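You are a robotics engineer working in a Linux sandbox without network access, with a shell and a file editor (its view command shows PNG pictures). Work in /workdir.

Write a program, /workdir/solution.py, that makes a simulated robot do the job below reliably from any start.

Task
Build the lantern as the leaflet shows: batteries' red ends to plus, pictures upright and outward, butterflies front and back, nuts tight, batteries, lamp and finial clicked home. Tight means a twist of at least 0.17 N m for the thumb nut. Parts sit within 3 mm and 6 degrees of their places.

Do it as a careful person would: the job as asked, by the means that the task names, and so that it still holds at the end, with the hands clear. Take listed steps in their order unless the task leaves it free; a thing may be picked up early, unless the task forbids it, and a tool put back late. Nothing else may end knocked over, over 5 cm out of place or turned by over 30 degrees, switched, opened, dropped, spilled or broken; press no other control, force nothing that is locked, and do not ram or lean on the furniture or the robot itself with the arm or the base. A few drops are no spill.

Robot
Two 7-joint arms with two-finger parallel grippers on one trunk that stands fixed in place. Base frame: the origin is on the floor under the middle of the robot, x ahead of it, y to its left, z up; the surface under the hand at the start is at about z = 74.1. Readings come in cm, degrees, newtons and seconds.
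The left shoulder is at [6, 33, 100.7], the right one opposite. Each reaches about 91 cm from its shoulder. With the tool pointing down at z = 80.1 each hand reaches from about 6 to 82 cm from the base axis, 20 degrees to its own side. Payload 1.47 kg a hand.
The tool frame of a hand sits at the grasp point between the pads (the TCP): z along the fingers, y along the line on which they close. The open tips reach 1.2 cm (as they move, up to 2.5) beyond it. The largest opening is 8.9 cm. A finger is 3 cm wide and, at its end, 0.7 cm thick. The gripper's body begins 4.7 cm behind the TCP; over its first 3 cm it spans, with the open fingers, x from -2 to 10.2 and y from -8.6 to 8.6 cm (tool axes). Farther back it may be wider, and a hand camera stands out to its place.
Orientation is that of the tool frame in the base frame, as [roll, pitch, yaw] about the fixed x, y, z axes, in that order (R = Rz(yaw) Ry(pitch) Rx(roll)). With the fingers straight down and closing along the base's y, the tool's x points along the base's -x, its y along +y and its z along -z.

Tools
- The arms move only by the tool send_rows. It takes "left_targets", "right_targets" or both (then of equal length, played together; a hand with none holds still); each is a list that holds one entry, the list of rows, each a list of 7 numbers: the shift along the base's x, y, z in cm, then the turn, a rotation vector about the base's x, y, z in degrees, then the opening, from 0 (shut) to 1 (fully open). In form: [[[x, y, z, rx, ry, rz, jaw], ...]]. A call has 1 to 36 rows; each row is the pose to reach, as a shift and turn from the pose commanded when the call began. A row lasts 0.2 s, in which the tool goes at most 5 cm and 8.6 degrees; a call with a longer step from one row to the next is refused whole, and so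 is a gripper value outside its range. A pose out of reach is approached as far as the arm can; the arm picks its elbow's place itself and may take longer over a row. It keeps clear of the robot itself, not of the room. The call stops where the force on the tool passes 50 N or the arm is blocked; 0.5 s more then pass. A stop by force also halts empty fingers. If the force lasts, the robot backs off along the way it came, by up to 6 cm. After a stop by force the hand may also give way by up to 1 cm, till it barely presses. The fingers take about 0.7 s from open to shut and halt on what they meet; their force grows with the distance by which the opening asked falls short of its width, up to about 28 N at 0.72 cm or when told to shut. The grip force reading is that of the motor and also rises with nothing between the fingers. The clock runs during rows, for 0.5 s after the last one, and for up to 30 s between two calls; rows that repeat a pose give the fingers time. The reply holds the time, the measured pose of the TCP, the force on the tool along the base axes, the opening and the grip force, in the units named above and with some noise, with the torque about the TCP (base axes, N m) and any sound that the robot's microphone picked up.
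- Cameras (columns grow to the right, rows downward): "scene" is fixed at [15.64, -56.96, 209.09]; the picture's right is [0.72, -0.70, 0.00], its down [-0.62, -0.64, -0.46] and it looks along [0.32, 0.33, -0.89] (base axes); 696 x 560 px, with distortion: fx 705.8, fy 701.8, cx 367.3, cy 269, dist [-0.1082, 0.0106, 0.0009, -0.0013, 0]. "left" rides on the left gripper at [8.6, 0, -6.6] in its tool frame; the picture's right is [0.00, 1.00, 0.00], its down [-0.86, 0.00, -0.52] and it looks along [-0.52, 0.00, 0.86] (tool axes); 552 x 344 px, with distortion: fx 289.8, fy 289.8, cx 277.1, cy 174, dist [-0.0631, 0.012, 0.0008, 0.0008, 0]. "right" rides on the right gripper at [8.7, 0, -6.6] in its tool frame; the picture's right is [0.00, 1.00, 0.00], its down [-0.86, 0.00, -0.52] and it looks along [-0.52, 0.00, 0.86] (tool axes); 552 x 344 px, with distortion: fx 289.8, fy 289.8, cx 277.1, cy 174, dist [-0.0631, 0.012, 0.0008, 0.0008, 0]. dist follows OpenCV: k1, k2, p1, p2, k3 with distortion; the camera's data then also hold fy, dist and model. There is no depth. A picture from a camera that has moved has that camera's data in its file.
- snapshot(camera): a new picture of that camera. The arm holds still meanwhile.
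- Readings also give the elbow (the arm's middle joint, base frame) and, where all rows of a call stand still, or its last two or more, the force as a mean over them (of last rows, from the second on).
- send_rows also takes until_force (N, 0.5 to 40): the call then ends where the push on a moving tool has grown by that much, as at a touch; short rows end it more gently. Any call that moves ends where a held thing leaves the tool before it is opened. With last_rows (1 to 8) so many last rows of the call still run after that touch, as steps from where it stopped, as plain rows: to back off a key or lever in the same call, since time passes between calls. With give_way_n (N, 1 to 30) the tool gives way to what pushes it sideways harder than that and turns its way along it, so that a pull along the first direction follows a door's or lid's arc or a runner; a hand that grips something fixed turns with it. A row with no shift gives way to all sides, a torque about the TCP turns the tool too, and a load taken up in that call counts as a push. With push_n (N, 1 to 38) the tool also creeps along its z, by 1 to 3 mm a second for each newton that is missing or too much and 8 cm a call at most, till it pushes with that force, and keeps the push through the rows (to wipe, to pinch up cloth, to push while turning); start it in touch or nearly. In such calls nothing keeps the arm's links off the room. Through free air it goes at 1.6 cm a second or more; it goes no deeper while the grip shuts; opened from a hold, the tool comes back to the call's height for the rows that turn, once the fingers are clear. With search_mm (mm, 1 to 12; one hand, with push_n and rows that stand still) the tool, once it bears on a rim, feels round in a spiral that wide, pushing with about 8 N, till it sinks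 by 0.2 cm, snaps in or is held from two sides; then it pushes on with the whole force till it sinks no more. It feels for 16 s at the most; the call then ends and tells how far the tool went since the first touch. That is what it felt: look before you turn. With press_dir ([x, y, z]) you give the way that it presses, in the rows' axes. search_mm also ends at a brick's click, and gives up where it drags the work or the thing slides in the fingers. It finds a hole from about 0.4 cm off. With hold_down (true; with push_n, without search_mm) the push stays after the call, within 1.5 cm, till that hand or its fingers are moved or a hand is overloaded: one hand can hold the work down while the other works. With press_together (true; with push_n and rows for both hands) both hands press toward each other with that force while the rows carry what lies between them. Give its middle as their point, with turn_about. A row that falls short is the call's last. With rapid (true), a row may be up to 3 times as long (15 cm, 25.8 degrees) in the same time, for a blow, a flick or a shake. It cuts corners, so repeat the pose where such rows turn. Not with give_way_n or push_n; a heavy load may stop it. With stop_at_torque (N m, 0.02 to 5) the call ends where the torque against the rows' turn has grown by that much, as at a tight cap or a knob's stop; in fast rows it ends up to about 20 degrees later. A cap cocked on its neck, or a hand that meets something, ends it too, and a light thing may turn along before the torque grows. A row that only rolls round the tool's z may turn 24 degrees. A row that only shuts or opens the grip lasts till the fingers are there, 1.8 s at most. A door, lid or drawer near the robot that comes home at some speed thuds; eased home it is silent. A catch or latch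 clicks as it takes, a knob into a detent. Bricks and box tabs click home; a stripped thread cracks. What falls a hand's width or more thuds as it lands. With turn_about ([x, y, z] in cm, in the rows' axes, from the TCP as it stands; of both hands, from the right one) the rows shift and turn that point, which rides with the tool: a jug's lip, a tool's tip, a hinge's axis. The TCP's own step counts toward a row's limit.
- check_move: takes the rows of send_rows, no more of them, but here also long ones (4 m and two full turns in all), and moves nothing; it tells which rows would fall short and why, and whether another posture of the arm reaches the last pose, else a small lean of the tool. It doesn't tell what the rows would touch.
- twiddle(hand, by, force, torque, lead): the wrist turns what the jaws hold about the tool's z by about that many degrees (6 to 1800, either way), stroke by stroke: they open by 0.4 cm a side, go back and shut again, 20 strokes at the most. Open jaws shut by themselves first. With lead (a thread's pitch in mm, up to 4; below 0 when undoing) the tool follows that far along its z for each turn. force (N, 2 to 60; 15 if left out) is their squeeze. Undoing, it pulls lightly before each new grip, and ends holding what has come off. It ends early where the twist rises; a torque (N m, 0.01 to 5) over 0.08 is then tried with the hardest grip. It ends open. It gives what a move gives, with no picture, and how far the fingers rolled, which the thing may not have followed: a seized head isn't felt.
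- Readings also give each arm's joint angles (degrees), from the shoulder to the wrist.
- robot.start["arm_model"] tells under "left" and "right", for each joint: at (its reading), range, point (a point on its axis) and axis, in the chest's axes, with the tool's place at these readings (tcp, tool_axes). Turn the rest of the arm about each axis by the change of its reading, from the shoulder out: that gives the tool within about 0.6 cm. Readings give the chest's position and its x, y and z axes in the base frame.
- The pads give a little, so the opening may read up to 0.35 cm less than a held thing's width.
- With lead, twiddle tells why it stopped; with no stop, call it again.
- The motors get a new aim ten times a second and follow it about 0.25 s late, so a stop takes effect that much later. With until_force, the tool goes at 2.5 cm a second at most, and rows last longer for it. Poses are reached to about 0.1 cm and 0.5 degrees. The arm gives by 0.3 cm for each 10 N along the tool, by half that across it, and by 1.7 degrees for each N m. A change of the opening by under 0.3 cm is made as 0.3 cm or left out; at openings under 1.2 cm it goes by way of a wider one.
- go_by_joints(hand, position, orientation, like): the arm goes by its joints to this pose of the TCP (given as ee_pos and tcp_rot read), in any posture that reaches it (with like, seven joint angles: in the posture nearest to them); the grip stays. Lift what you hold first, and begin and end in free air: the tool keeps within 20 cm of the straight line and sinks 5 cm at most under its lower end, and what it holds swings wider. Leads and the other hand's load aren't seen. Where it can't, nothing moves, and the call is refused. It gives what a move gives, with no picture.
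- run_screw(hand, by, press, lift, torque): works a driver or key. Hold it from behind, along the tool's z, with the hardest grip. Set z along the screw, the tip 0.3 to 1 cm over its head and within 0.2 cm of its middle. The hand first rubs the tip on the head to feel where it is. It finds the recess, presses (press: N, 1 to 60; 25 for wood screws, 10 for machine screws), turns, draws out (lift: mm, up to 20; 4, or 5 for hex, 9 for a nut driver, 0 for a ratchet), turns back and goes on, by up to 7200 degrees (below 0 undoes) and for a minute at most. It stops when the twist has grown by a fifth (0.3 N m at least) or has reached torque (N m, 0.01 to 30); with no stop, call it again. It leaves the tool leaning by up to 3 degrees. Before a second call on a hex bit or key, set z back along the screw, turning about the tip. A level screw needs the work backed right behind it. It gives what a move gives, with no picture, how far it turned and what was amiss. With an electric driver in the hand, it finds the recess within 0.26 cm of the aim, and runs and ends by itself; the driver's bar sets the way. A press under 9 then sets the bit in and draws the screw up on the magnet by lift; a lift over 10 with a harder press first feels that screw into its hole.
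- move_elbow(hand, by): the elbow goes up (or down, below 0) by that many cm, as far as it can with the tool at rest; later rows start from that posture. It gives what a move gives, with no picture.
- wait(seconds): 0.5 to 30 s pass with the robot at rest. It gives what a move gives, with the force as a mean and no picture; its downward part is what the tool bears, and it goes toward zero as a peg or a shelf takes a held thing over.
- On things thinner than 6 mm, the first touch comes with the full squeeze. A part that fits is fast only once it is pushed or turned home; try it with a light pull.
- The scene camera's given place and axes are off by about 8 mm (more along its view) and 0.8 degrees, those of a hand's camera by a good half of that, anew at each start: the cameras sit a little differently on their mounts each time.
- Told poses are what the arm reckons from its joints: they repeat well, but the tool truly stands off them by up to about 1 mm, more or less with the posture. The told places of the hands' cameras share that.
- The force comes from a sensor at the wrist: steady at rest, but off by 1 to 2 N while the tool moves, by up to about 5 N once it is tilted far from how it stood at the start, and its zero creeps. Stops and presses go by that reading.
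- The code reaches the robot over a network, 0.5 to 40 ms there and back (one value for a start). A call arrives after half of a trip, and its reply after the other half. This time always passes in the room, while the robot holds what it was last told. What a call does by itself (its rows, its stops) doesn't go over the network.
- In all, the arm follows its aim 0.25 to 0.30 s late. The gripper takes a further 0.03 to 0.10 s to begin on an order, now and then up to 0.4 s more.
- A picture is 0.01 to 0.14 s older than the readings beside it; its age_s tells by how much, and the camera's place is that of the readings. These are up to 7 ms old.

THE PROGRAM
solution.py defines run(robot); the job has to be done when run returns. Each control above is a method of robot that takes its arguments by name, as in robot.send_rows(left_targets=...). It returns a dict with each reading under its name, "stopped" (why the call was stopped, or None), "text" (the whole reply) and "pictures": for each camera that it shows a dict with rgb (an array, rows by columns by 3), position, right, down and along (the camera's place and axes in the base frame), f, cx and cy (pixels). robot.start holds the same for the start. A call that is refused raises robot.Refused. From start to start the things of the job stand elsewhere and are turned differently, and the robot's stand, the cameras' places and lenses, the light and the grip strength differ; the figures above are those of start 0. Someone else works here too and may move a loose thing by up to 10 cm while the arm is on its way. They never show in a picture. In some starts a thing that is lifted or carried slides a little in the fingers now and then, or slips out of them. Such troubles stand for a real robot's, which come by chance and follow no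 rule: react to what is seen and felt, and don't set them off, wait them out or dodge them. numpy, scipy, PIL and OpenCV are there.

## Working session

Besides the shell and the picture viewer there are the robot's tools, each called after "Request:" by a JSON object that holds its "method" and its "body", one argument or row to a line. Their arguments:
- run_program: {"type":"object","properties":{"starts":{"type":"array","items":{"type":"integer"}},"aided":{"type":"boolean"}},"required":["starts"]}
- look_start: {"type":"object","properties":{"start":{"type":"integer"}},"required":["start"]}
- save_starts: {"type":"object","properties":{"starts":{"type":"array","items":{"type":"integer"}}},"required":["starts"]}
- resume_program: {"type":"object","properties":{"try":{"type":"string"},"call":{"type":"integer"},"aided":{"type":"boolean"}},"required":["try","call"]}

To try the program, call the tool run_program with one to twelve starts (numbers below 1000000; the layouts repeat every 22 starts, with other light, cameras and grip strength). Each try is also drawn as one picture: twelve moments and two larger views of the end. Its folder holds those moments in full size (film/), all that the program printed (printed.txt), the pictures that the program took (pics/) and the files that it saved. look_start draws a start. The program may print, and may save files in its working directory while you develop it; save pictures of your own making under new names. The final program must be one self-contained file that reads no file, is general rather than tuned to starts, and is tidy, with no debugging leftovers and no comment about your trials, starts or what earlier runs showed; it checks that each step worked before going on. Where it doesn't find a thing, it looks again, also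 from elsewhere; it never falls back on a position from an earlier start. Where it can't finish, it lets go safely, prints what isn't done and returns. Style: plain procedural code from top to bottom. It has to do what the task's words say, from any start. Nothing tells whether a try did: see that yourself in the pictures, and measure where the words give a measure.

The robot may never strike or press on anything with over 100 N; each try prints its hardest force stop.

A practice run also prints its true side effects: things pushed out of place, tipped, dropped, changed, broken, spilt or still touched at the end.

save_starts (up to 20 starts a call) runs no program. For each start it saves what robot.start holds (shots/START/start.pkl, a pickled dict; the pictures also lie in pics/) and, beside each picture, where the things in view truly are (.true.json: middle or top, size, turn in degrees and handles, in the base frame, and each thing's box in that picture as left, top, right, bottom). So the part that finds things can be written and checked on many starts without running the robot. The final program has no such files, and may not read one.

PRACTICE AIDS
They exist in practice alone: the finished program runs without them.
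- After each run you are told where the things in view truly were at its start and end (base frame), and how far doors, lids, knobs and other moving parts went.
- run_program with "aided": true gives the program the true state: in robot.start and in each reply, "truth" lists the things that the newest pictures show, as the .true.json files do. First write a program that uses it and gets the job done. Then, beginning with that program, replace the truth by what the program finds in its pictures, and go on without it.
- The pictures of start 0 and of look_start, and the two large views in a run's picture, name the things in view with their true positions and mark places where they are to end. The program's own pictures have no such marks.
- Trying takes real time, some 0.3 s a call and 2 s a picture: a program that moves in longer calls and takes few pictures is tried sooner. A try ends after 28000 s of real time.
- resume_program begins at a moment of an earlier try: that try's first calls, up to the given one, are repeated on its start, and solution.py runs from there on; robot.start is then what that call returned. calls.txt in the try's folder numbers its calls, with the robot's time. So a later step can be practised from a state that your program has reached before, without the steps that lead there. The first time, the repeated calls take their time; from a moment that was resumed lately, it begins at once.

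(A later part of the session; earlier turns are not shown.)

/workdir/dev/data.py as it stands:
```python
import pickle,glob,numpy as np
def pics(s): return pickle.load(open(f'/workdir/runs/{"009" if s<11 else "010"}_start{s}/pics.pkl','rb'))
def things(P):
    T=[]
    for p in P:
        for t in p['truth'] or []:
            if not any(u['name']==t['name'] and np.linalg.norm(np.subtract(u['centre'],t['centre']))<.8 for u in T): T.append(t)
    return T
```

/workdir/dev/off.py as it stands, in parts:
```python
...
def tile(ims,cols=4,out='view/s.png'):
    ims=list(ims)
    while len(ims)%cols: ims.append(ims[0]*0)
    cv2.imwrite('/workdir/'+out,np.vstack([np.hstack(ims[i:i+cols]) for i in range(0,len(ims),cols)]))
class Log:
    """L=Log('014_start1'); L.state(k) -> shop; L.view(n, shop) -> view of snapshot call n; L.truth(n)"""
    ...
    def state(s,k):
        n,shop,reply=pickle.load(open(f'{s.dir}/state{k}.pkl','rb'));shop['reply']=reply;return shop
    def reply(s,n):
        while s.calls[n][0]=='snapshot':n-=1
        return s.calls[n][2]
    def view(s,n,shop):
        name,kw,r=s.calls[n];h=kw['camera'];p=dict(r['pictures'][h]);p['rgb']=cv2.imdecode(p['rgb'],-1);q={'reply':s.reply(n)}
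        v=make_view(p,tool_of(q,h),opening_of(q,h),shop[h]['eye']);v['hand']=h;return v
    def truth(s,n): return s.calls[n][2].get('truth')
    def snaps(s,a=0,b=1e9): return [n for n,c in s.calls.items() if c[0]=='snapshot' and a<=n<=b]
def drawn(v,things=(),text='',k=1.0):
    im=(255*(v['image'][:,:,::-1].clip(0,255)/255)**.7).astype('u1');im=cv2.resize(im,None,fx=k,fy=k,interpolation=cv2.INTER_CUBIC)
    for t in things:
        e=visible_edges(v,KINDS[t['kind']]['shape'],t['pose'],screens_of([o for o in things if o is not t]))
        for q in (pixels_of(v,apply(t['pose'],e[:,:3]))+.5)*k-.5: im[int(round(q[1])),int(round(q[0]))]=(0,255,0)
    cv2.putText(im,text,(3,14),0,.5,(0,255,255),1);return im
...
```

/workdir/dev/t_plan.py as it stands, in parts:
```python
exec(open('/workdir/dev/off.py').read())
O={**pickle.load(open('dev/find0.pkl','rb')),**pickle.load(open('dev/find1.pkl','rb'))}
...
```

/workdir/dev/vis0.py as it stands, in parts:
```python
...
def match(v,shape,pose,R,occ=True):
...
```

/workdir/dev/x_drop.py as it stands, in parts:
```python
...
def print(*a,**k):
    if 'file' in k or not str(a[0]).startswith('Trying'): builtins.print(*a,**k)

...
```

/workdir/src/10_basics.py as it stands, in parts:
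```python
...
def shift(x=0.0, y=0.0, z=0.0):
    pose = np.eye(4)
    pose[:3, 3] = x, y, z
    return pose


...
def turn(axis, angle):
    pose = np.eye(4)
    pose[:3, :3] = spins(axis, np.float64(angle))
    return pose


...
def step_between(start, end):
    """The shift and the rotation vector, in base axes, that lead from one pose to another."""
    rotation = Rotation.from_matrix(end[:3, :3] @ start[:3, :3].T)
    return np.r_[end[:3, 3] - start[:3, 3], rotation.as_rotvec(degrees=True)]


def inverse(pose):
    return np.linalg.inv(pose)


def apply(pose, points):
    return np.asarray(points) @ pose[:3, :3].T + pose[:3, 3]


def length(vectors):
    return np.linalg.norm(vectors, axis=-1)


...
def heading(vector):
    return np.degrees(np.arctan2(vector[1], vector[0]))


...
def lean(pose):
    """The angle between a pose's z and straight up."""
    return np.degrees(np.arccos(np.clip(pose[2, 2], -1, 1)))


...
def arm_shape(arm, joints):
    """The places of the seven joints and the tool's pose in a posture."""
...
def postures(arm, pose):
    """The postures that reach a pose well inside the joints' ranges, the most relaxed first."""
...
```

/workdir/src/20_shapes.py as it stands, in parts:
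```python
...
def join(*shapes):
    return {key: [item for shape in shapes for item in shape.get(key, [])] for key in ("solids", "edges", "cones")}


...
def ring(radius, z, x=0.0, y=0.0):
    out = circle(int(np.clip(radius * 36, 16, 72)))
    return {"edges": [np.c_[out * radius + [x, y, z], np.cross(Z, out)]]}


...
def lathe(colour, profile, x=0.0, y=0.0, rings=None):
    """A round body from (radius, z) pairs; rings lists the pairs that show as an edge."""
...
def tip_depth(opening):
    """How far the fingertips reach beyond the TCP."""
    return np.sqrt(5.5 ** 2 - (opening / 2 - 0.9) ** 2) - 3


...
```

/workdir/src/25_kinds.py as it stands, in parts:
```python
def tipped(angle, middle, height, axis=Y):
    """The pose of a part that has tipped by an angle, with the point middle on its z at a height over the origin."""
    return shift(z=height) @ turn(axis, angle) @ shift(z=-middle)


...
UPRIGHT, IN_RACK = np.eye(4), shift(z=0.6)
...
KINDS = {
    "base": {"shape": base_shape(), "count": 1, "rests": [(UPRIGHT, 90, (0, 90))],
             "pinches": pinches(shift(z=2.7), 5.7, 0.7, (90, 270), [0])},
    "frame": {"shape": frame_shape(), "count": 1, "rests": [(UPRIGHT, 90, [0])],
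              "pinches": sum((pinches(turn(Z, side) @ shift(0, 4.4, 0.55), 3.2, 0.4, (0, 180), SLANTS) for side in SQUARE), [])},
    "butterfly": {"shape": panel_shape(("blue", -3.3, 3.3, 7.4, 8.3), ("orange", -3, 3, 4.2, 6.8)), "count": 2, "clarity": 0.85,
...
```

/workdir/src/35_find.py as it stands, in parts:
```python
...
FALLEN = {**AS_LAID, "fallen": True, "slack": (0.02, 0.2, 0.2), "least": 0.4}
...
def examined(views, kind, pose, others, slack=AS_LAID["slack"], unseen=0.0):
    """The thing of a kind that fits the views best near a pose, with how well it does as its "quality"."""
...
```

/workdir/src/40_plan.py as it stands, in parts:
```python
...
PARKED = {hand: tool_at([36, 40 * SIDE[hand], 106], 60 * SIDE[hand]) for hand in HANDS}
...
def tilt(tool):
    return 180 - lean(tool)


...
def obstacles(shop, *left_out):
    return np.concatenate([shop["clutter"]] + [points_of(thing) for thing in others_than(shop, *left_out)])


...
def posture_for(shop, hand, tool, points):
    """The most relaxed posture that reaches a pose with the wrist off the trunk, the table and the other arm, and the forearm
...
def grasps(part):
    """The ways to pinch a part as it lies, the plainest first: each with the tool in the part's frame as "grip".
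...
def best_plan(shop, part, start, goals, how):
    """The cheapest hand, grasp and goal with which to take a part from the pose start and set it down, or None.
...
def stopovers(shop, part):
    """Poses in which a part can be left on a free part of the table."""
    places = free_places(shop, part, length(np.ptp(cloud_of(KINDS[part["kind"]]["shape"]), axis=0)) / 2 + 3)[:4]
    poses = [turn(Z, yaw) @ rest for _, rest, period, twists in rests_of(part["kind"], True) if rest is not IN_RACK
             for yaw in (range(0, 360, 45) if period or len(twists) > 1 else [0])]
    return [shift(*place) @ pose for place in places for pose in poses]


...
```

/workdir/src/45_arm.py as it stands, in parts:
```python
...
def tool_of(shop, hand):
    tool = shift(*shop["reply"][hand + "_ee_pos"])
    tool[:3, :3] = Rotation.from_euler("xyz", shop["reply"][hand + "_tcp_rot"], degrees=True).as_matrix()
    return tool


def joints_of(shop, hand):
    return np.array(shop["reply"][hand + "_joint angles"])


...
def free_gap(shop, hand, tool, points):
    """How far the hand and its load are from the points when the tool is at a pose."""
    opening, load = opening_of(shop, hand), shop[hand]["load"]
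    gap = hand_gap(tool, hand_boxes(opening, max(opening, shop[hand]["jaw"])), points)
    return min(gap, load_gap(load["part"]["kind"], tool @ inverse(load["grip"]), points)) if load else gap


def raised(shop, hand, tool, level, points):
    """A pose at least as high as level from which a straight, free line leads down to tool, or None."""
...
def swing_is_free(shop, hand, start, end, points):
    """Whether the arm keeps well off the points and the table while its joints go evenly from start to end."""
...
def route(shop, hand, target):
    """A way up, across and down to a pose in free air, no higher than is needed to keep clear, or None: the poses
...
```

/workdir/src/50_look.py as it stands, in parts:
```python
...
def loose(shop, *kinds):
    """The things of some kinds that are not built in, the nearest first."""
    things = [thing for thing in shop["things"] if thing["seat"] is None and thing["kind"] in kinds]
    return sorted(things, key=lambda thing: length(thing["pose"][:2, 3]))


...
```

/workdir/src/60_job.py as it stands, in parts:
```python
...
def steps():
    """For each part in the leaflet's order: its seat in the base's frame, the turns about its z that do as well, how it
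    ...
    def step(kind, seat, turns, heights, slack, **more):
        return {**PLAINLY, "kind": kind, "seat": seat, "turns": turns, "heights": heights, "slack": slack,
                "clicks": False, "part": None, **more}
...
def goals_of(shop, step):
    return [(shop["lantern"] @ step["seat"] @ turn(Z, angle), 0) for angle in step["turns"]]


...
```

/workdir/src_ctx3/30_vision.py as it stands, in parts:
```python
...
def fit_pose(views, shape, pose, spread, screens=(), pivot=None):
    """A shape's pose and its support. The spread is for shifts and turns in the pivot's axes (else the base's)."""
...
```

View /workdir/view/s.png

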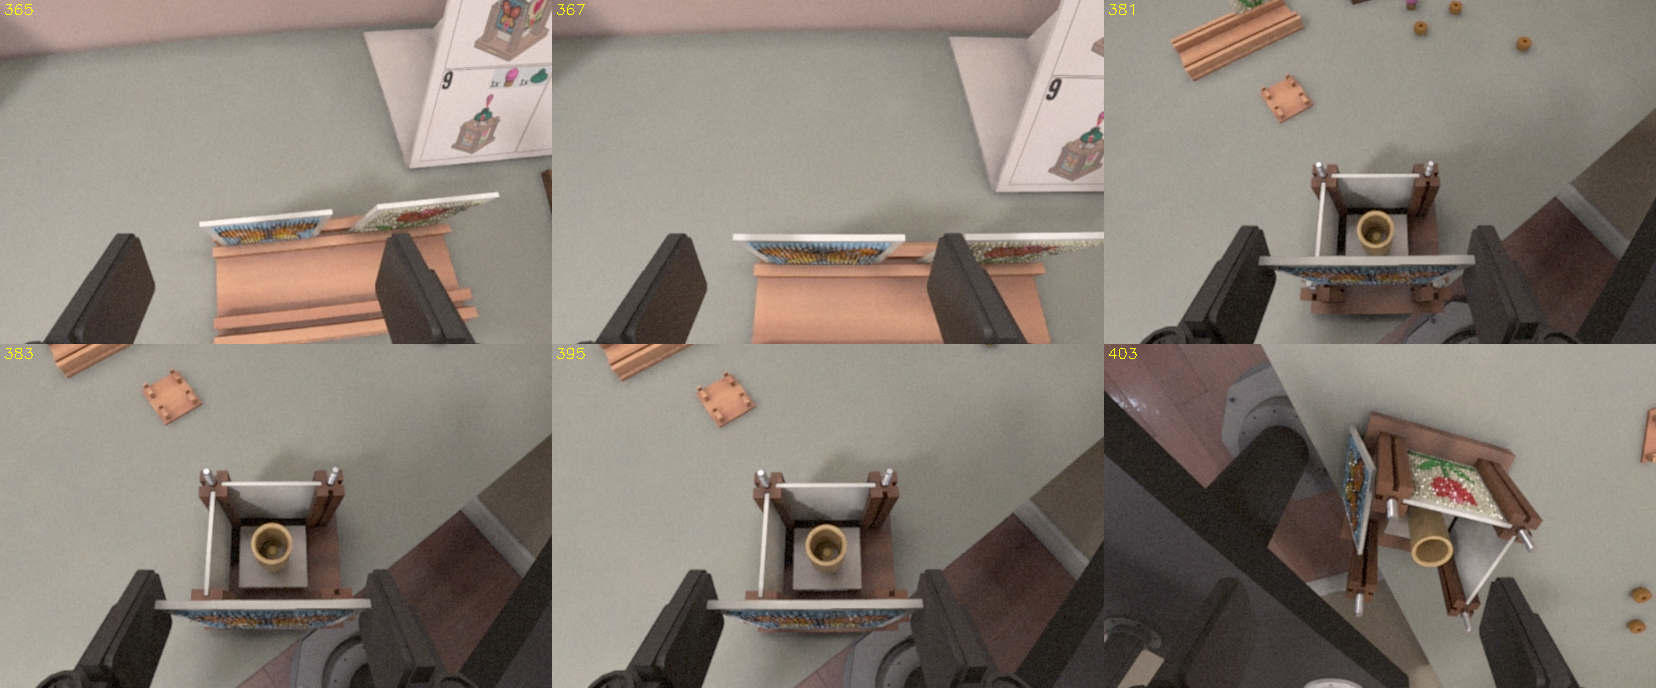

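```bash
cd /workdir; for r in runs/02[2345]_*; do grep -h -E "^#[0-9]+ t[0-9]+ load" $r/trace.txt | sed -E 's/[][]//g' | awk -v r=$(basename $r) '{p=$10; if (p<0) p=-p; if (p>3) print r,$1,$4,$5,"dx",$6,"dz",$8,"pitch",$10}'; done | head -80; grep -n "def panel_shape" -A10 src/20_shapes.py; sed -n 1,60p src/30_vision.py | tail -22
```

```text
022_start56 #393 tulip 0.7 dx -0.01 dz -0.27 pitch -5.35
022_start57 #353 butterfly 0.81 dx -0.03 dz 0.22 pitch 6.58
022_start59 #346 butterfly 0.54 dx -0.05 dz -0.17 pitch 3.24
023_start48 #576 tulip 0.75 dx -0.02 dz 0.04 pitch -4.49
023_start48 #883 nut 0.27 dx 0.41 dz -0.54 pitch 3.06
023_start49 #1280 finial 0.81 dx 0.04 dz -0.32 pitch -5.83
023_start52 #798 tulip 0.19 dx -26.94 dz -20.39 pitch 57.73
024_start67 #664 butterfly 0.89 dx -0.01 dz 0.06 pitch -3.31
024_start67 #691 butterfly 0.74 dx -0.17 dz -0.06 pitch -3.3
024_start67 #769 butterfly 0.83 dx 0.0 dz 0.06 pitch -4.2
024_start68 #395 butterfly 0.9 dx -0.24 dz -0.04 pitch -4.45
024_start68 #573 tulip 0.56 dx -0.03 dz -0.19 pitch 3.42
024_start69 #1046 finial 0.43 dx 0.01 dz 0.0 pitch 4.2
024_start75 #869 roof 0.7 dx -0.1 dz -0.27 pitch 3.32
025_start78 #381 butterfly 0.84 dx -0.17 dz -0.26 pitch 6.79
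025_start79 #94 battery 0.68 dx -0.03 dz 0.16 pitch -3.87
025_start85 #649 nut 0.67 dx 0.28 dz -0.23 pitch -8.43
025_start85 #690 nut 0.56 dx -0.43 dz 0.07 pitch -14.43
025_start85 #693 nut 0.75 dx 0.32 dz -0.37 pitch -13.43
025_start85 #817 nut 0.32 dx -0.76 dz -0.18 pitch -12.09
136:def panel_shape(*patches):
137-    """The picture faces -y; patches are its coloured areas as (colour, x0, x1, z0, z1)."""
138-    picture = apply(turn(X, 90), rectangle(-3.33, 3.33, 0.4, 8.3, 0.19))
139-    return join(block(None, -3.9, 3.9, -0.15, 0.15, 0, 8.7), outline(picture),
140-                *[bulk(colour, x0, x1, -0.2, -0.15, z0, z1) for colour, x0, x1, z0, z1 in patches])
141-
142-
143-def frame_shape():
144-    bars = [bulk("wood", *box, 0, 1) for box in ((-6, 3.14, -6, -3.14), (3.14, 6, -6, 3.14), (-3.14, 6, 3.14, 6), (-6, -3.14, -3.14, 6))]
145-    return join(*bars, prism(rectangle(-6, 6, -6, 6, 0), 1), ring(3.14, 1), *[ring(0.38, 1, x, y) for x, y in RODS])
146-
def pixels_of(view, points):
    return project(view, apply(inverse(camera_of(view)), points))


def sample(image, pixels, mode=cv2.INTER_LINEAR):
    return cv2.remap(image, pixels.astype(np.float32), None, mode)


def in_sight(view, points, screens):
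    """Which points lie in the picture and behind neither the fingers nor one of the (shape, pose) screens."""
    pixels, eye = pixels_of(view, points), camera_of(view)[:3, 3]
    seen = np.all((pixels > 5) & (pixels < np.array(view["image"].shape[1::-1]) - 6), axis=1)
    for shape, pose in [(view["fingers"], view["tool"])] + screens:
        if seen.any() and length(np.cross(unit(points[seen] - eye), pose[:3, 3] - eye)).min() < length(cloud_of(shape)).max() + 0.3:
            seen[seen] = ~hidden_by(shape, pose, points[seen] + 0.3 * unit(eye - points[seen]), eye, 0.1)
    return seen


def visible_edges(view, shape, pose, screens):
    eye = camera_of(view)[:3, 3]
    edges = edges_seen_from(shape, apply(inverse(pose), eye))
    edges = edges[~hidden_by(shape, pose, apply(pose, edges[:, :3]), eye, -0.03)]
```

```bash
cd /workdir; cat > /tmp/a.py <<'E'
exec(open('/workdir/dev/off.py').read())
import re
from multiprocessing import Pool
def one(r):
    out=[]
    try: L=Log(os.path.basename(r))
    except Exception as e: return out
    first=False
    for ln in L.txt.splitlines():
        if re.match(r'#\d+ t\d+ take',ln): first=True;tk=ln
        m=re.match(r'#(\d+) t\d+ load (butterfly|tulip) (\S+) \[(.*)\]',ln)
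        if m:
            n=int(m[1]);h=L.calls[n][1]['camera'];T=tool_of({'reply':L.reply(n)},h)
            tr=[t for t in (L.truth(n) or []) if m[2] in t['name'] and length(np.array(t['centre'])-T[:3,3])<9]
            if not tr: continue
            sl=np.degrees(np.arcsin(T[2,0]))
            out.append((os.path.basename(r),n,first,m[2][:3],round(sl),float(m[3]),float(m[4].split()[4]),tr[0]['tilt']));first=False
    return out
with Pool(8) as p: R=sum(p.map(one,sorted(glob.glob('/workdir/runs/02[2-5]_*'))),[])
pickle.dump(R,open('/tmp/R.pkl','wb'))
F=[r for r in R if r[2] and r[7]<45]
print(len(F))
import collections
for lo,hi in((-70,-30),(-30,5),(5,25),(25,40),(40,70)):
    G=[r for r in F if lo<=r[4]<hi];print(lo,hi,len(G),'truth tilt first',sorted(collections.Counter(r[7] for r in G).items()),'later',sorted(collections.Counter(r[7] for r in R if not r[2] and lo<=r[4]<hi and r[7]<45).items()))
for r in F:
    if r[7]>2 or abs(r[6])>2.5 or r[4]>=40: print(r)
E
python3 /tmp/a.py | cut -c1-220 | head -50; nproc
```

```text
167
-70 -30 28 truth tilt first [(0, 8), (1, 6), (2, 2), (3, 5), (4, 4), (6, 2), (9, 1)] later [(0, 11), (1, 12), (2, 4)]
-30 5 63 truth tilt first [(0, 23), (1, 19), (2, 13), (3, 5), (5, 2), (6, 1)] later [(0, 43), (1, 19)]
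5 25 71 truth tilt first [(0, 22), (1, 25), (2, 19), (3, 4), (4, 1)] later [(0, 65), (1, 7)]
25 40 3 truth tilt first [(0, 2), (1, 1)] later [(0, 3)]
40 70 2 truth tilt first [(0, 1), (3, 1)] later [(1, 1), (3, 6), (7, 2), (8, 2)]
('022_start54', 349, True, 'tul', 20, 0.75, 2.61, 2)
('022_start55', 296, True, 'but', -20, 0.66, -2.54, 2)
('022_start55', 317, True, 'tul', 0, 0.77, 2.75, 3)
('022_start55', 336, True, 'but', 20, 0.76, 2.84, 3)
('022_start56', 393, True, 'tul', -28, 0.7, -5.35, 5)
('022_start57', 353, True, 'but', 55, 0.81, 6.58, 3)
('022_start58', 292, True, 'tul', 0, 0.8, 2.73, 3)
('022_start59', 346, True, 'but', 10, 0.54, 3.24, 4)
('022_start60', 320, True, 'tul', 0, 0.73, 2.62, 3)
('022_start61', 277, True, 'tul', 10, 0.78, 2.32, 3)
('022_start61', 315, True, 'tul', 20, 0.77, 2.91, 3)
('022_start63', 317, True, 'tul', 0, 0.87, 1.94, 3)
('022_start64', 277, True, 'tul', 0, 0.61, 2.53, 3)
('022_start65', 300, True, 'but', 20, 0.83, 2.39, 3)
('023_start48', 576, True, 'tul', 0, 0.75, -4.49, 6)
('023_start52', 798, True, 'tul', -45, 0.19, 57.73, 9)
('024_start67', 563, True, 'tul', -45, 0.93, -2.81, 3)
('024_start67', 621, True, 'but', -62, 0.71, -2.39, 3)
('024_start67', 656, True, 'but', -55, 0.72, -2.11, 3)
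('024_start67', 691, True, 'but', -55, 0.74, -3.3, 4)
('024_start67', 726, True, 'but', -55, 0.77, -2.92, 4)
('024_start67', 761, True, 'but', -55, 0.79, -2.89, 3)
('024_start67', 796, True, 'but', -55, 0.8, -2.52, 4)
('024_start67', 831, True, 'but', -55, 0.73, -2.78, 4)
('024_start67', 866, True, 'but', -55, 0.48, -2.22, 6)
('024_start67', 901, True, 'but', -55, 0.49, -2.45, 6)
('024_start68', 460, True, 'but', -45, 0.83, -2.93, 3)
('024_start68', 573, True, 'tul', -28, 0.56, 3.42, 5)
('025_start78', 381, True, 'but', 55, 0.84, 6.79, 0)
2
```

```bash
cd /workdir; cat > /tmp/a.py <<'E'
exec(open('/workdir/dev/off.py').read())
import re
ims=[]
for run,n,k,st in (('025_start78',381,'butterfly',10),('022_start57',353,'butterfly',None),('022_start56',393,'tulip',None),('023_start48',576,'tulip',None),('024_start68',573,'tulip',None),('022_start59',346,'butterfly',None)):
    L=Log(run)
    st=max(int(float(b)) for a,b in re.findall(r'#(\d+) t\d+ === STEP (\S+)',L.txt) if int(a)<=n)
    shop=L.state(st);v=L.view(n,shop);T=v['tool'];step=steps()[st]
    was=shift(z=13)@shop['lantern']@step['seat']
    pivot=shift(*apply(T,(tip_depth(7.8)-0.6)*Z))@turn(Z,heading(T[:3,1])-90)
    out=[]
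    for sp in ([0.08,0.04,0.3,0.3,1.5,1.5],[0.4,0.04,0.7,0.5,6,2]):
        pose,s=fit_pose([v],KINDS[k]['shape'],was,sp,pivot=pivot);d=step_between(np.eye(4),inverse(pivot)@pose@inverse(was)@pivot);out.append((round(float(s),2),round(float(d[4]),1),round(float(d[2]),2)))
        if run in('025_start78','022_start57'):
            ims.append(drawn(v,[{'kind':k,'pose':pose}],k=3)[620:1030,380:1280])
    scan=[]
    for p in range(-6,9,1):
        pose,s=fit_pose([v],KINDS[k]['shape'],pivot@turn(Y,p)@inverse(pivot)@was,[0.15,0.04,0.3,0.3,0.3,1.5],pivot=pivot);scan.append(round(float(s),2))
    print(run,n,out,scan)
tile(ims,2)
E
python3 /tmp/a.py | cut -c1-220 | head -50
```

```text
025_start78 381 [(0.41, 1.0, -0.24), (0.83, 7.0, -0.77)] [0.24, 0.24, 0.26, 0.3, 0.45, 0.47, 0.41, 0.42, 0.43, 0.35, 0.4, 0.81, 0.82, 0.81, 0.77]
022_start57 353 [(0.46, 2.6, 0.25), (0.84, 6.3, -0.58)] [0.23, 0.22, 0.21, 0.21, 0.25, 0.22, 0.28, 0.43, 0.44, 0.46, 0.39, 0.83, 0.84, 0.81, 0.82]
022_start56 393 [(0.44, -1.9, 0.03), (0.71, -5.5, -0.33)] [0.71, 0.71, 0.67, 0.43, 0.45, 0.42, 0.41, 0.18, 0.18, 0.18, 0.21, 0.23, 0.25, 0.25, 0.26]
023_start48 576 [(0.54, -4.7, -0.01), (0.72, -4.9, 0.01)] [0.57, 0.55, 0.53, 0.51, 0.48, 0.37, 0.36, 0.39, 0.42, 0.42, 0.4, 0.37, 0.32, 0.3, 0.21]
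024_start68 573 [(0.57, 3.2, -0.21), (0.58, 3.6, -0.22)] [0.31, 0.29, 0.29, 0.37, 0.42, 0.4, 0.39, 0.49, 0.55, 0.58, 0.59, 0.59, 0.55, 0.55, 0.45]
022_start59 346 [(0.55, 3.3, -0.18), (0.56, 3.4, -0.2)] [0.28, 0.3, 0.31, 0.34, 0.36, 0.43, 0.45, 0.46, 0.48, 0.54, 0.53, 0.45, 0.42, 0.39, 0.37]
```

View /workdir/view/s.png

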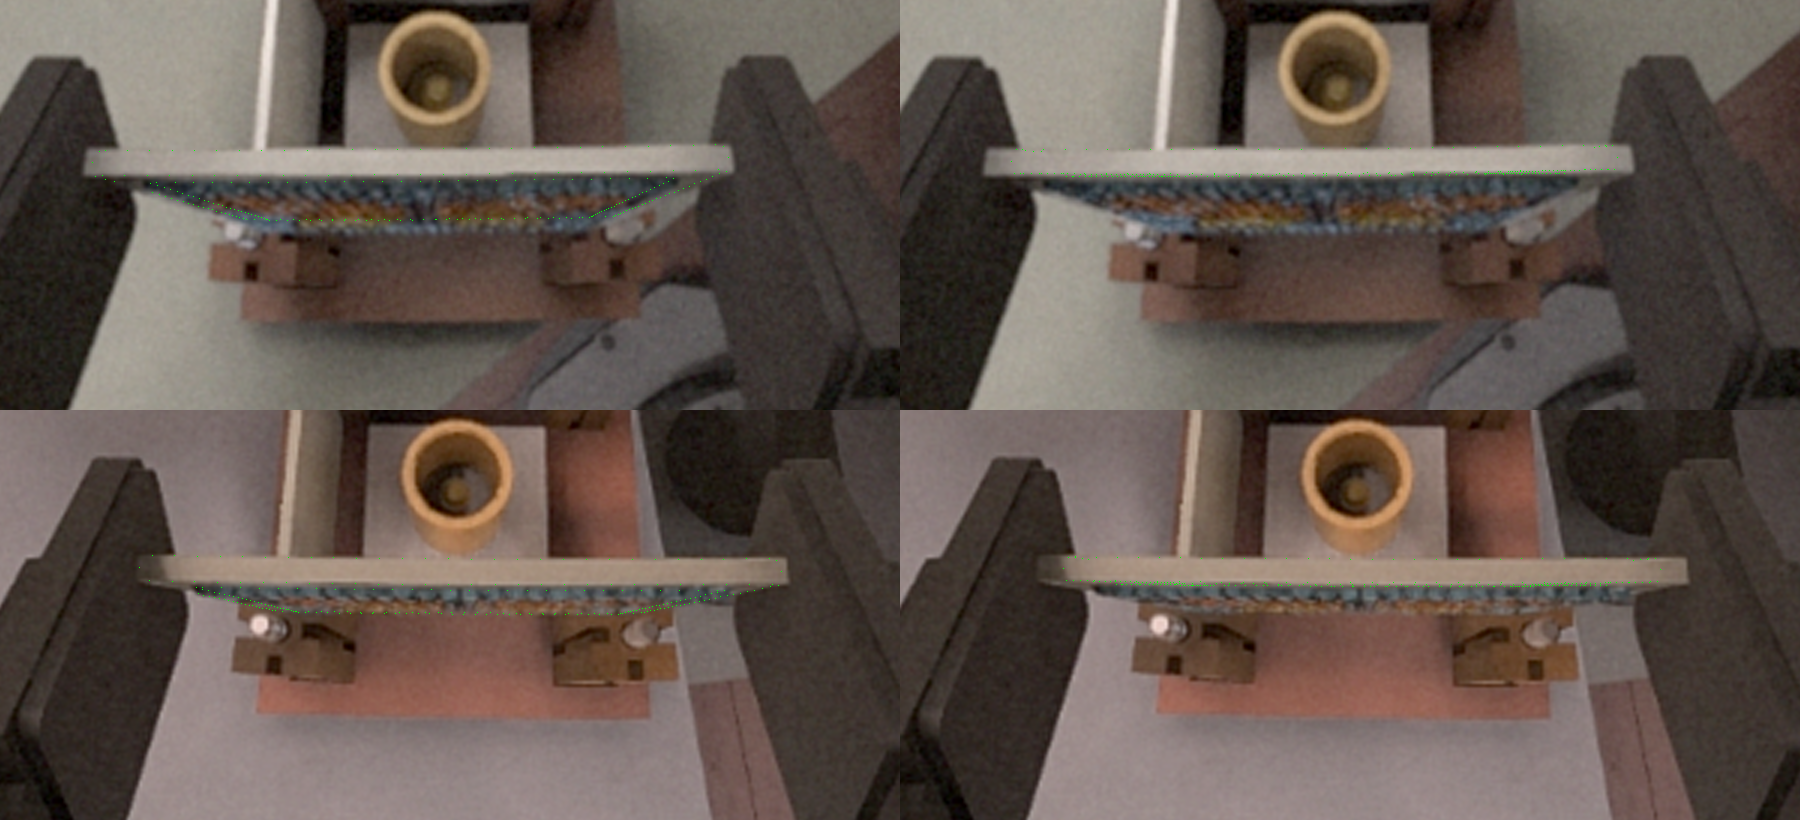

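```bash
cd /workdir; cat > /tmp/a.py <<'E'
exec(open('/workdir/dev/off.py').read())
L=Log('025_start85');shop=L.state(16);step=steps()[16]
part=loose(shop,'nut')[0];print(part['pose'],shop['table'])
print([(round(g['cost'],1),round(tilt(part['pose']@g['grip'])),round(g['depth'],2),round(tilt(g['grip']))) for g in grasps(part)])
stops=stopovers(shop,part);goals=goals_of(shop,step)
print([(s[:3,3],round(lean(s))) for s in stops if best_plan(shop,part,s,goals,step)])
print('---- 76')
L=Log('025_start76');shop=L.state(10);step=steps()[10]
part=loose(shop,'butterfly')[0];t=[t for t in L.truth(max(L.snaps(0,612))) if 'butterfly' in t['name'] and t['tilt']>60][0];print(t,shop['lantern'][:3,3],heading(shop['lantern'][:3,0]))
part['pose']=[s for s in stopovers(shop,part) if length(s[:2,3]-[42,14])<0.3 and s[1,2]>.9 and s[2,1]<0][0]
plan=best_plan(shop,part,part['pose'],goals_of(shop,step),step);print(plan['hand'],plan['cost'])
shop['reply']=L.reply(617);hand='left';shop[hand]['load']={**plan,'part':part,'source':part['pose']};shop[hand]['jaw']=0
target=shift(z=13)@plan['goal']@plan['grip'];tool=tool_of(shop,hand);points=obstacles(shop,part);arm=shop[hand]
print(step_between(tool,part['pose']@plan['grip']),target[:3,3],joints_of(shop,hand))
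for level in shop["table"] + np.arange(0, 50, 5):
    up, over = raised(shop, hand, tool, level, points), raised(shop, hand, target, level, points)
    if up is None or over is None: print(level,up is None,over is None);continue
    starts, end = [joints_of(shop, hand)] if up is tool else postures(arm, up), posture_for(shop, hand, over, points)
    start = starts[np.argmin(length(starts - joints_of(shop, hand)))]
    print(level,start.round(),end.round(),swing_is_free(shop,hand,start,end,points))
E
python3 /tmp/a.py | sed 's/np.float64//g' | cut -c1-700 | head -50
```

```text
[[ -0.     0.26   0.97  55.34]
 [  0.     0.97  -0.26 -18.82]
 [ -1.    -0.    -0.    75.39]
 [  0.     0.     0.     1.  ]] 74.2390489630887
[((0.2), 0, 0.55, 90), ((0.2), 0, 0.55, 90), ((4.3), 35, (0.53), 125), ((4.3), 35, (0.53), 125), ((4.3), 35, (0.53), 55), ((4.3), 35, (0.53), 55), ((5.4), 45, (0.44), 135), ((5.4), 45, (0.44), 135), ((5.4), 45, (0.44), 45), ((5.4), 45, (0.44), 45), ((7.9), 55, 0.55, 145), ((7.9), 55, 0.55, 145), ((7.9), 55, 0.55, 35), ((7.9), 55, 0.55, 35)]
[(array([42.  ,  8.  , 74.24]), 0), (array([34.  , 10.  , 74.24]), 0), (array([50.  ,  6.  , 74.24]), 0), (array([46.  , 14.  , 74.24]), 0)]
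---- 76
{'name': 'butterfly panel', 'centre': [42.0, 18.3, 74.8], 'size': [7.8, 0.4, 8.7], 'yaw': 0.0, 'tilt': 90, 'foot_top_z': [74.6, 75.0]} [42.05 -0.01 74.59] 89.42641021395457
left 14.652431217202617
[-0.01  0.08 -2.81 -0.2  -0.07  0.47] [35.42  0.05 97.65] [   3.     9.2   -7.   144.5   63.5   53.2 -146.4]
74.59222689352302 [   3.    9.   -7.  144.   64.   53. -146.] [ 57. -17.   5. 144. -58.  45. -79.] False
79.59222689352302 [   3.    9.   -7.  144.   64.   53. -146.] [ 57. -17.   5. 144. -58.  45. -79.] False
84.59222689352302 [  51.    1.  -56.  145.   57.   57. -138.] [ 57. -17.   5. 144. -58.  45. -79.] False
89.59222689352302 [  -3.   -7.   -3.  144.   52.   62. -130.] [ 57. -17.   5. 144. -58.  45. -79.] False
94.59222689352302 [  -3.  -13.   -4.  142.   48.   68. -123.] [ 57. -17.   5. 144. -58.  45. -79.] False
99.59222689352302 False True
104.59222689352302 False True
109.59222689352302 False True
114.59222689352302 False True
119.59222689352302 False True
```

```bash
cd /workdir; cat dev/ed.py | head -30; cat >> /tmp/a.py <<'E'
t=time.time();w=route(shop,hand,PARKED[hand]);print('to park',w is not None,time.time()-t)
shop['reply']=dict(shop['reply']);P=PARKED[hand]
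shop['reply'].update({'left_ee_pos':P[:3,3],'left_tcp_rot':Rotation.from_matrix(P[:3,:3]).as_euler('xyz',degrees=True),'left_joint angles':w[3]})
t=time.time();print('from park',route(shop,hand,target) is not None,time.time()-t)
end=posture_for(shop,hand,target,points)
for s in (start,w[3]):
  print([(round(free_gap(shop,hand,arm_shape(arm,j)[1],points),1)) for j in np.linspace(s,end,15)])
E
python3 /tmp/a.py | sed 's/np.float64//g' | cut -c1-300 | tail -4; cat dev/x_drop.py; cat dev/x_fast.py; cat dev/mk.sh
```

```text
def sub(f,a,b):
    import glob
    f=glob.glob('/workdir/src/'+f+'*')[0];s=open(f).read();assert a in s,(f,a);open(f,'w').write(s.replace(a,b))
def func(f,name,new):
    import glob,re
    f=glob.glob('/workdir/src/'+f+'*')[0];s=open(f).read();a=s.index('def '+name+'(');m=re.search(r'\n\n\n\S',s[a:]);b=a+m.start()+1 if m else len(s)
    open(f,'w').write(s[:a]+new.strip('\n')+'\n'+s[b:] if new else s[:a]+s[b+2:])
to park True 0.03043389320373535
from park False 0.14532899856567383
[(8.3), (7.2), (6.2), (6.1), (5.0), (4.4), (4.4), (4.2), (3.9), (3.2), (2.0), (0.9), (1.0), (0.6), (2.0)]
[(15.9), (15.7), (16.6), (17.8), (16.1), (14.9), (12.4), (12.3), (10.6), (8.5), (6.8), (4.6), (3.7), (2.8), (2.0)]
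def tighten(shop,hand): return True
real_seated=looks_seated
def looks_seated(shop,part,views): return real_seated(shop,part,views) or part['kind']=='nut'
DROP=dict(p=0.4,armed=False,due=None,rng=None,prev=None,kind=None,done=False)
WEIGHT=dict(base=0,battery=.25,lamp=0,shade=.5,post=.25,butterfly=.5,tulip=.5,frame=0,nut=.9,roof=0,finial=1)
real_take=take
def take(shop,part,plan):
    if DROP['rng'] is None: DROP['rng']=np.random.default_rng(int(shop['table']*1e4))
    DROP['armed']=not DROP['done'] and DROP['rng'].random()<WEIGHT[part['kind']];DROP['due']=None;DROP['kind']=part['kind'];DROP['shop']=shop
    real_take(shop,part,plan)
real_getattr=Spy.__getattr__
def spy_getattr(s,name):
    call=real_getattr(s,name);rows_call=real_getattr(s,'send_rows')
    def wrapped_call(**kw):
        if not DROP['armed'] or name not in('send_rows','go_by_joints'): return call(**kw)
        shop=DROP['shop'];h=kw.get('hand') or ('left' if 'left_targets' in kw else 'right')
        if not shop[h]['load'] or 'until_force' in kw or 'push_n' in kw:
            if shop[h]['load']: DROP['armed']=False
            return call(**kw)
        if DROP['due'] is None: DROP['due']=DEV['t']+DROP['rng'].uniform(.5,5.5)
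        left=DROP['due']-DEV['t'];o=min((opening_of(shop,h)+.9)/FULL_OPENING,1)
        if name=='send_rows':
            rows=[list(r) for r in kw[h+'_targets'][0]]
            if left>len(rows)*.2+.5: return call(**kw)
            k=max(int(left/.2),0);rows=(rows+[rows[-1]]*9)[:k+3];rows=[r[:6]+[o if i>=k else r[6]] for i,r in enumerate(rows)]
        else:
            if left>1: return call(**kw)
            d=np.array(kw['position'])-tool_of(shop,h)[:3,3];k=max(int(left/.2),0)
            rows=[[*map(float,d*min((i+1)/2,1)),0,0,0,o if i>=k else 0] for i in range(k+3)]
        rows_call(**{h+'_targets':[rows]});r=dict(rows_call(**{h+'_targets':[[[0]*7]]}));r['stopped']='the held thing left the tool'
        DROP['armed']=False;DROP['done']=True;note('DROP',DROP['kind'],r[h+'_ee_pos'],'height',points_of({'kind':DROP['kind'],'pose':tool_of({'reply':r},h)@inverse(shop[h]['load']['grip'])})[:,2].min()-shop['table'])
        return r
    return wrapped_call
Spy.__getattr__=spy_getattr
real_confirm=confirm
def confirm(shop,thing,kind):
    real_confirm(shop,thing,kind)
    T=sorted([t for t in DEV['truth'] or [] if kind in t['name']],key=lambda t:length(t['centre']-points_of(thing).mean(0)))[:1]
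    note('  truth',*[[*t['centre'],t['tilt']] for t in T])
real_search=search
def search(shop,part):
    DROP['searches']=DROP.get('searches',0)+1
    if DROP['searches']>5: raise LookupError('dev limit')
    real_search(shop,part)
def build(shop,todo):
    while todo:
        if len(steps())-len(todo) in (14,15,16) or DEV['t']>2700: todo.pop(0);continue
        checkpoint(shop,todo);DROP['done']=False;DROP['searches']=0;DROP['dragged']=False
        try:
            persist(shop,build_in,todo[0])
            if DROP['done']: note('RECOVERED',todo[0]['kind'])
        except LookupError as e:
            note('FAILED',todo[0]['kind'],str(e));shop['in doubt']=None
            for h in HANDS: free_hand(shop,h)
        todo.pop(0)
import builtins
def print(*a,**k):
    if 'file' in k or not str(a[0]).startswith('Trying'): builtins.print(*a,**k)

real_next=next_move
def next_move(shop,step):
    if DROP['done'] and not DROP['dragged']:
        DROP['dragged']=True;part=shop['things'][-1]
        if part['kind']==step['kind'] and part['seat'] is None and np.ptp(points_of(part)[:,2])<4 and points_of(part)[:,2].min()<shop['table']+2.5 and DROP['rng'].random()<.45: note('FORCED');return part,None,False
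    return real_next(shop,step)
def tighten(shop,hand): return True
real_seated=looks_seated
def looks_seated(shop,part,views): return real_seated(shop,part,views) or part['kind']=='nut'
#!/bin/bash
# dev/mk.sh            -> dev solution.py ; dev/mk.sh RUN STEP -> resume version (prints call number)
cd /workdir; cat src/*.py dev/wrap.py > solution.py
if [ -n "$1" ]; then python - "$@" <<'P'
import sys,pickle,base64,zlib
b=open(f'runs/{sys.argv[1]}/state{sys.argv[2]}.pkl','rb').read();print('call',pickle.loads(b)[0])
open('solution.py','a').write(f"import base64,zlib\nRESUME=({sys.argv[2]},pickle.loads(zlib.decompress(base64.b64decode({base64.b64encode(zlib.compress(b))!r}))))\n")
P
fi
[ -n "$3" ] && cat "$3" >> solution.py
python -m py_compile solution.py
```

```bash
cd /workdir; cat > /tmp/a.py <<'E'
exec(open('/workdir/dev/off.py').read())
S=[]
for run,ns,c,rest,st in (('025_start77',(622,624,626,628,630,632,635,637),(60.4,-17.7),tipped(180,1.4,0),15),('025_start86',(460,462,464,466,468,470,475,477),(63.6,-22.3),tipped(180,1.4,0),15)):
    L=Log(run);shop=L.state(st);V=[L.view(n,shop) for n in ns]
    S+=[(vs,shift(*c,shop['table']),1) for vs in (V[:3],V[3:6],V[6:7],V[7:])]
for run,n,c in (('025_start77',572,(51.56,-31.26)),('025_start86',415,(51.48,-23.34))):
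    L=Log(run);shop=L.state(14);S+=[([L.view(m,shop)],shift(*c,shop['table']),0) for m in (n-2,n)]
def shape(r,h1,h2,rh,rings): return join(lathe("brass", [(r, 0), (r, h1), (1.12, h2), (1.12, 1.4)], rings=rings), ring(rh, 0), ring(0.33, 1.4))
for a in ((0.78,0.3,0.42,0.33,[0,2,3]),(0.78,0.25,0.5,0.33,[0,2,3]),(0.78,0.2,0.55,0.33,[0,2,3]),(0.78,0.2,0.5,0.42,[0,2,3]),(0.8,0.2,0.5,0.42,[0,1,2,3]),(0.8,0.15,0.5,0.45,[0,2,3]),(0.8,0.2,0.46,0.42,[0,2,3])):
    KINDS['nut']['shape']=shape(*a)
    q=lambda vs,p,d: round(float(examined(vs,'nut',p@(tipped(180,1.4,0) if d else UPRIGHT),[],FALLEN['slack'])['quality']),2)
    print(a,[q(vs,p,d) for vs,p,d in S],'wrong',[q(vs,p,1-d) for vs,p,d in S])
E
python3 /tmp/a.py | cut -c1-250
```

```text
(0.78, 0.3, 0.42, 0.33, [0, 2, 3]) [0.6, 0.67, 0.64, 0.53, 0.5, 0.56, 0.53, 0.39, 0.82, 0.83, 0.75, 0.73] wrong [0.36, 0.31, 0.57, 0.35, 0.36, 0.36, 0.54, 0.26, 0.48, 0.44, 0.45, 0.24]
(0.78, 0.25, 0.5, 0.33, [0, 2, 3]) [0.6, 0.64, 0.6, 0.43, 0.49, 0.54, 0.47, 0.31, 0.81, 0.78, 0.75, 0.66] wrong [0.35, 0.32, 0.55, 0.33, 0.34, 0.35, 0.53, 0.24, 0.47, 0.4, 0.43, 0.22]
(0.78, 0.2, 0.55, 0.33, [0, 2, 3]) [0.58, 0.59, 0.56, 0.41, 0.48, 0.5, 0.49, 0.27, 0.79, 0.76, 0.74, 0.6] wrong [0.35, 0.33, 0.53, 0.31, 0.34, 0.33, 0.53, 0.23, 0.46, 0.35, 0.42, 0.2]
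(0.78, 0.2, 0.5, 0.42, [0, 2, 3]) [0.6, 0.67, 0.61, 0.48, 0.5, 0.57, 0.51, 0.34, 0.81, 0.78, 0.76, 0.66] wrong [0.36, 0.32, 0.55, 0.33, 0.35, 0.35, 0.53, 0.24, 0.48, 0.39, 0.44, 0.22]
(0.8, 0.2, 0.5, 0.42, [0, 1, 2, 3]) [0.54, 0.63, 0.59, 0.43, 0.47, 0.53, 0.51, 0.31, 0.8, 0.79, 0.75, 0.66] wrong [0.36, 0.32, 0.55, 0.33, 0.34, 0.35, 0.53, 0.25, 0.42, 0.34, 0.39, 0.22]
(0.8, 0.15, 0.5, 0.45, [0, 2, 3]) [0.58, 0.65, 0.59, 0.46, 0.49, 0.55, 0.54, 0.35, 0.81, 0.79, 0.76, 0.66] wrong [0.36, 0.33, 0.55, 0.33, 0.34, 0.35, 0.53, 0.25, 0.49, 0.38, 0.45, 0.23]
(0.8, 0.2, 0.46, 0.42, [0, 2, 3]) [0.59, 0.68, 0.62, 0.49, 0.51, 0.58, 0.54, 0.38, 0.81, 0.82, 0.76, 0.69] wrong [0.36, 0.32, 0.56, 0.33, 0.35, 0.35, 0.53, 0.24, 0.49, 0.42, 0.45, 0.24]
```

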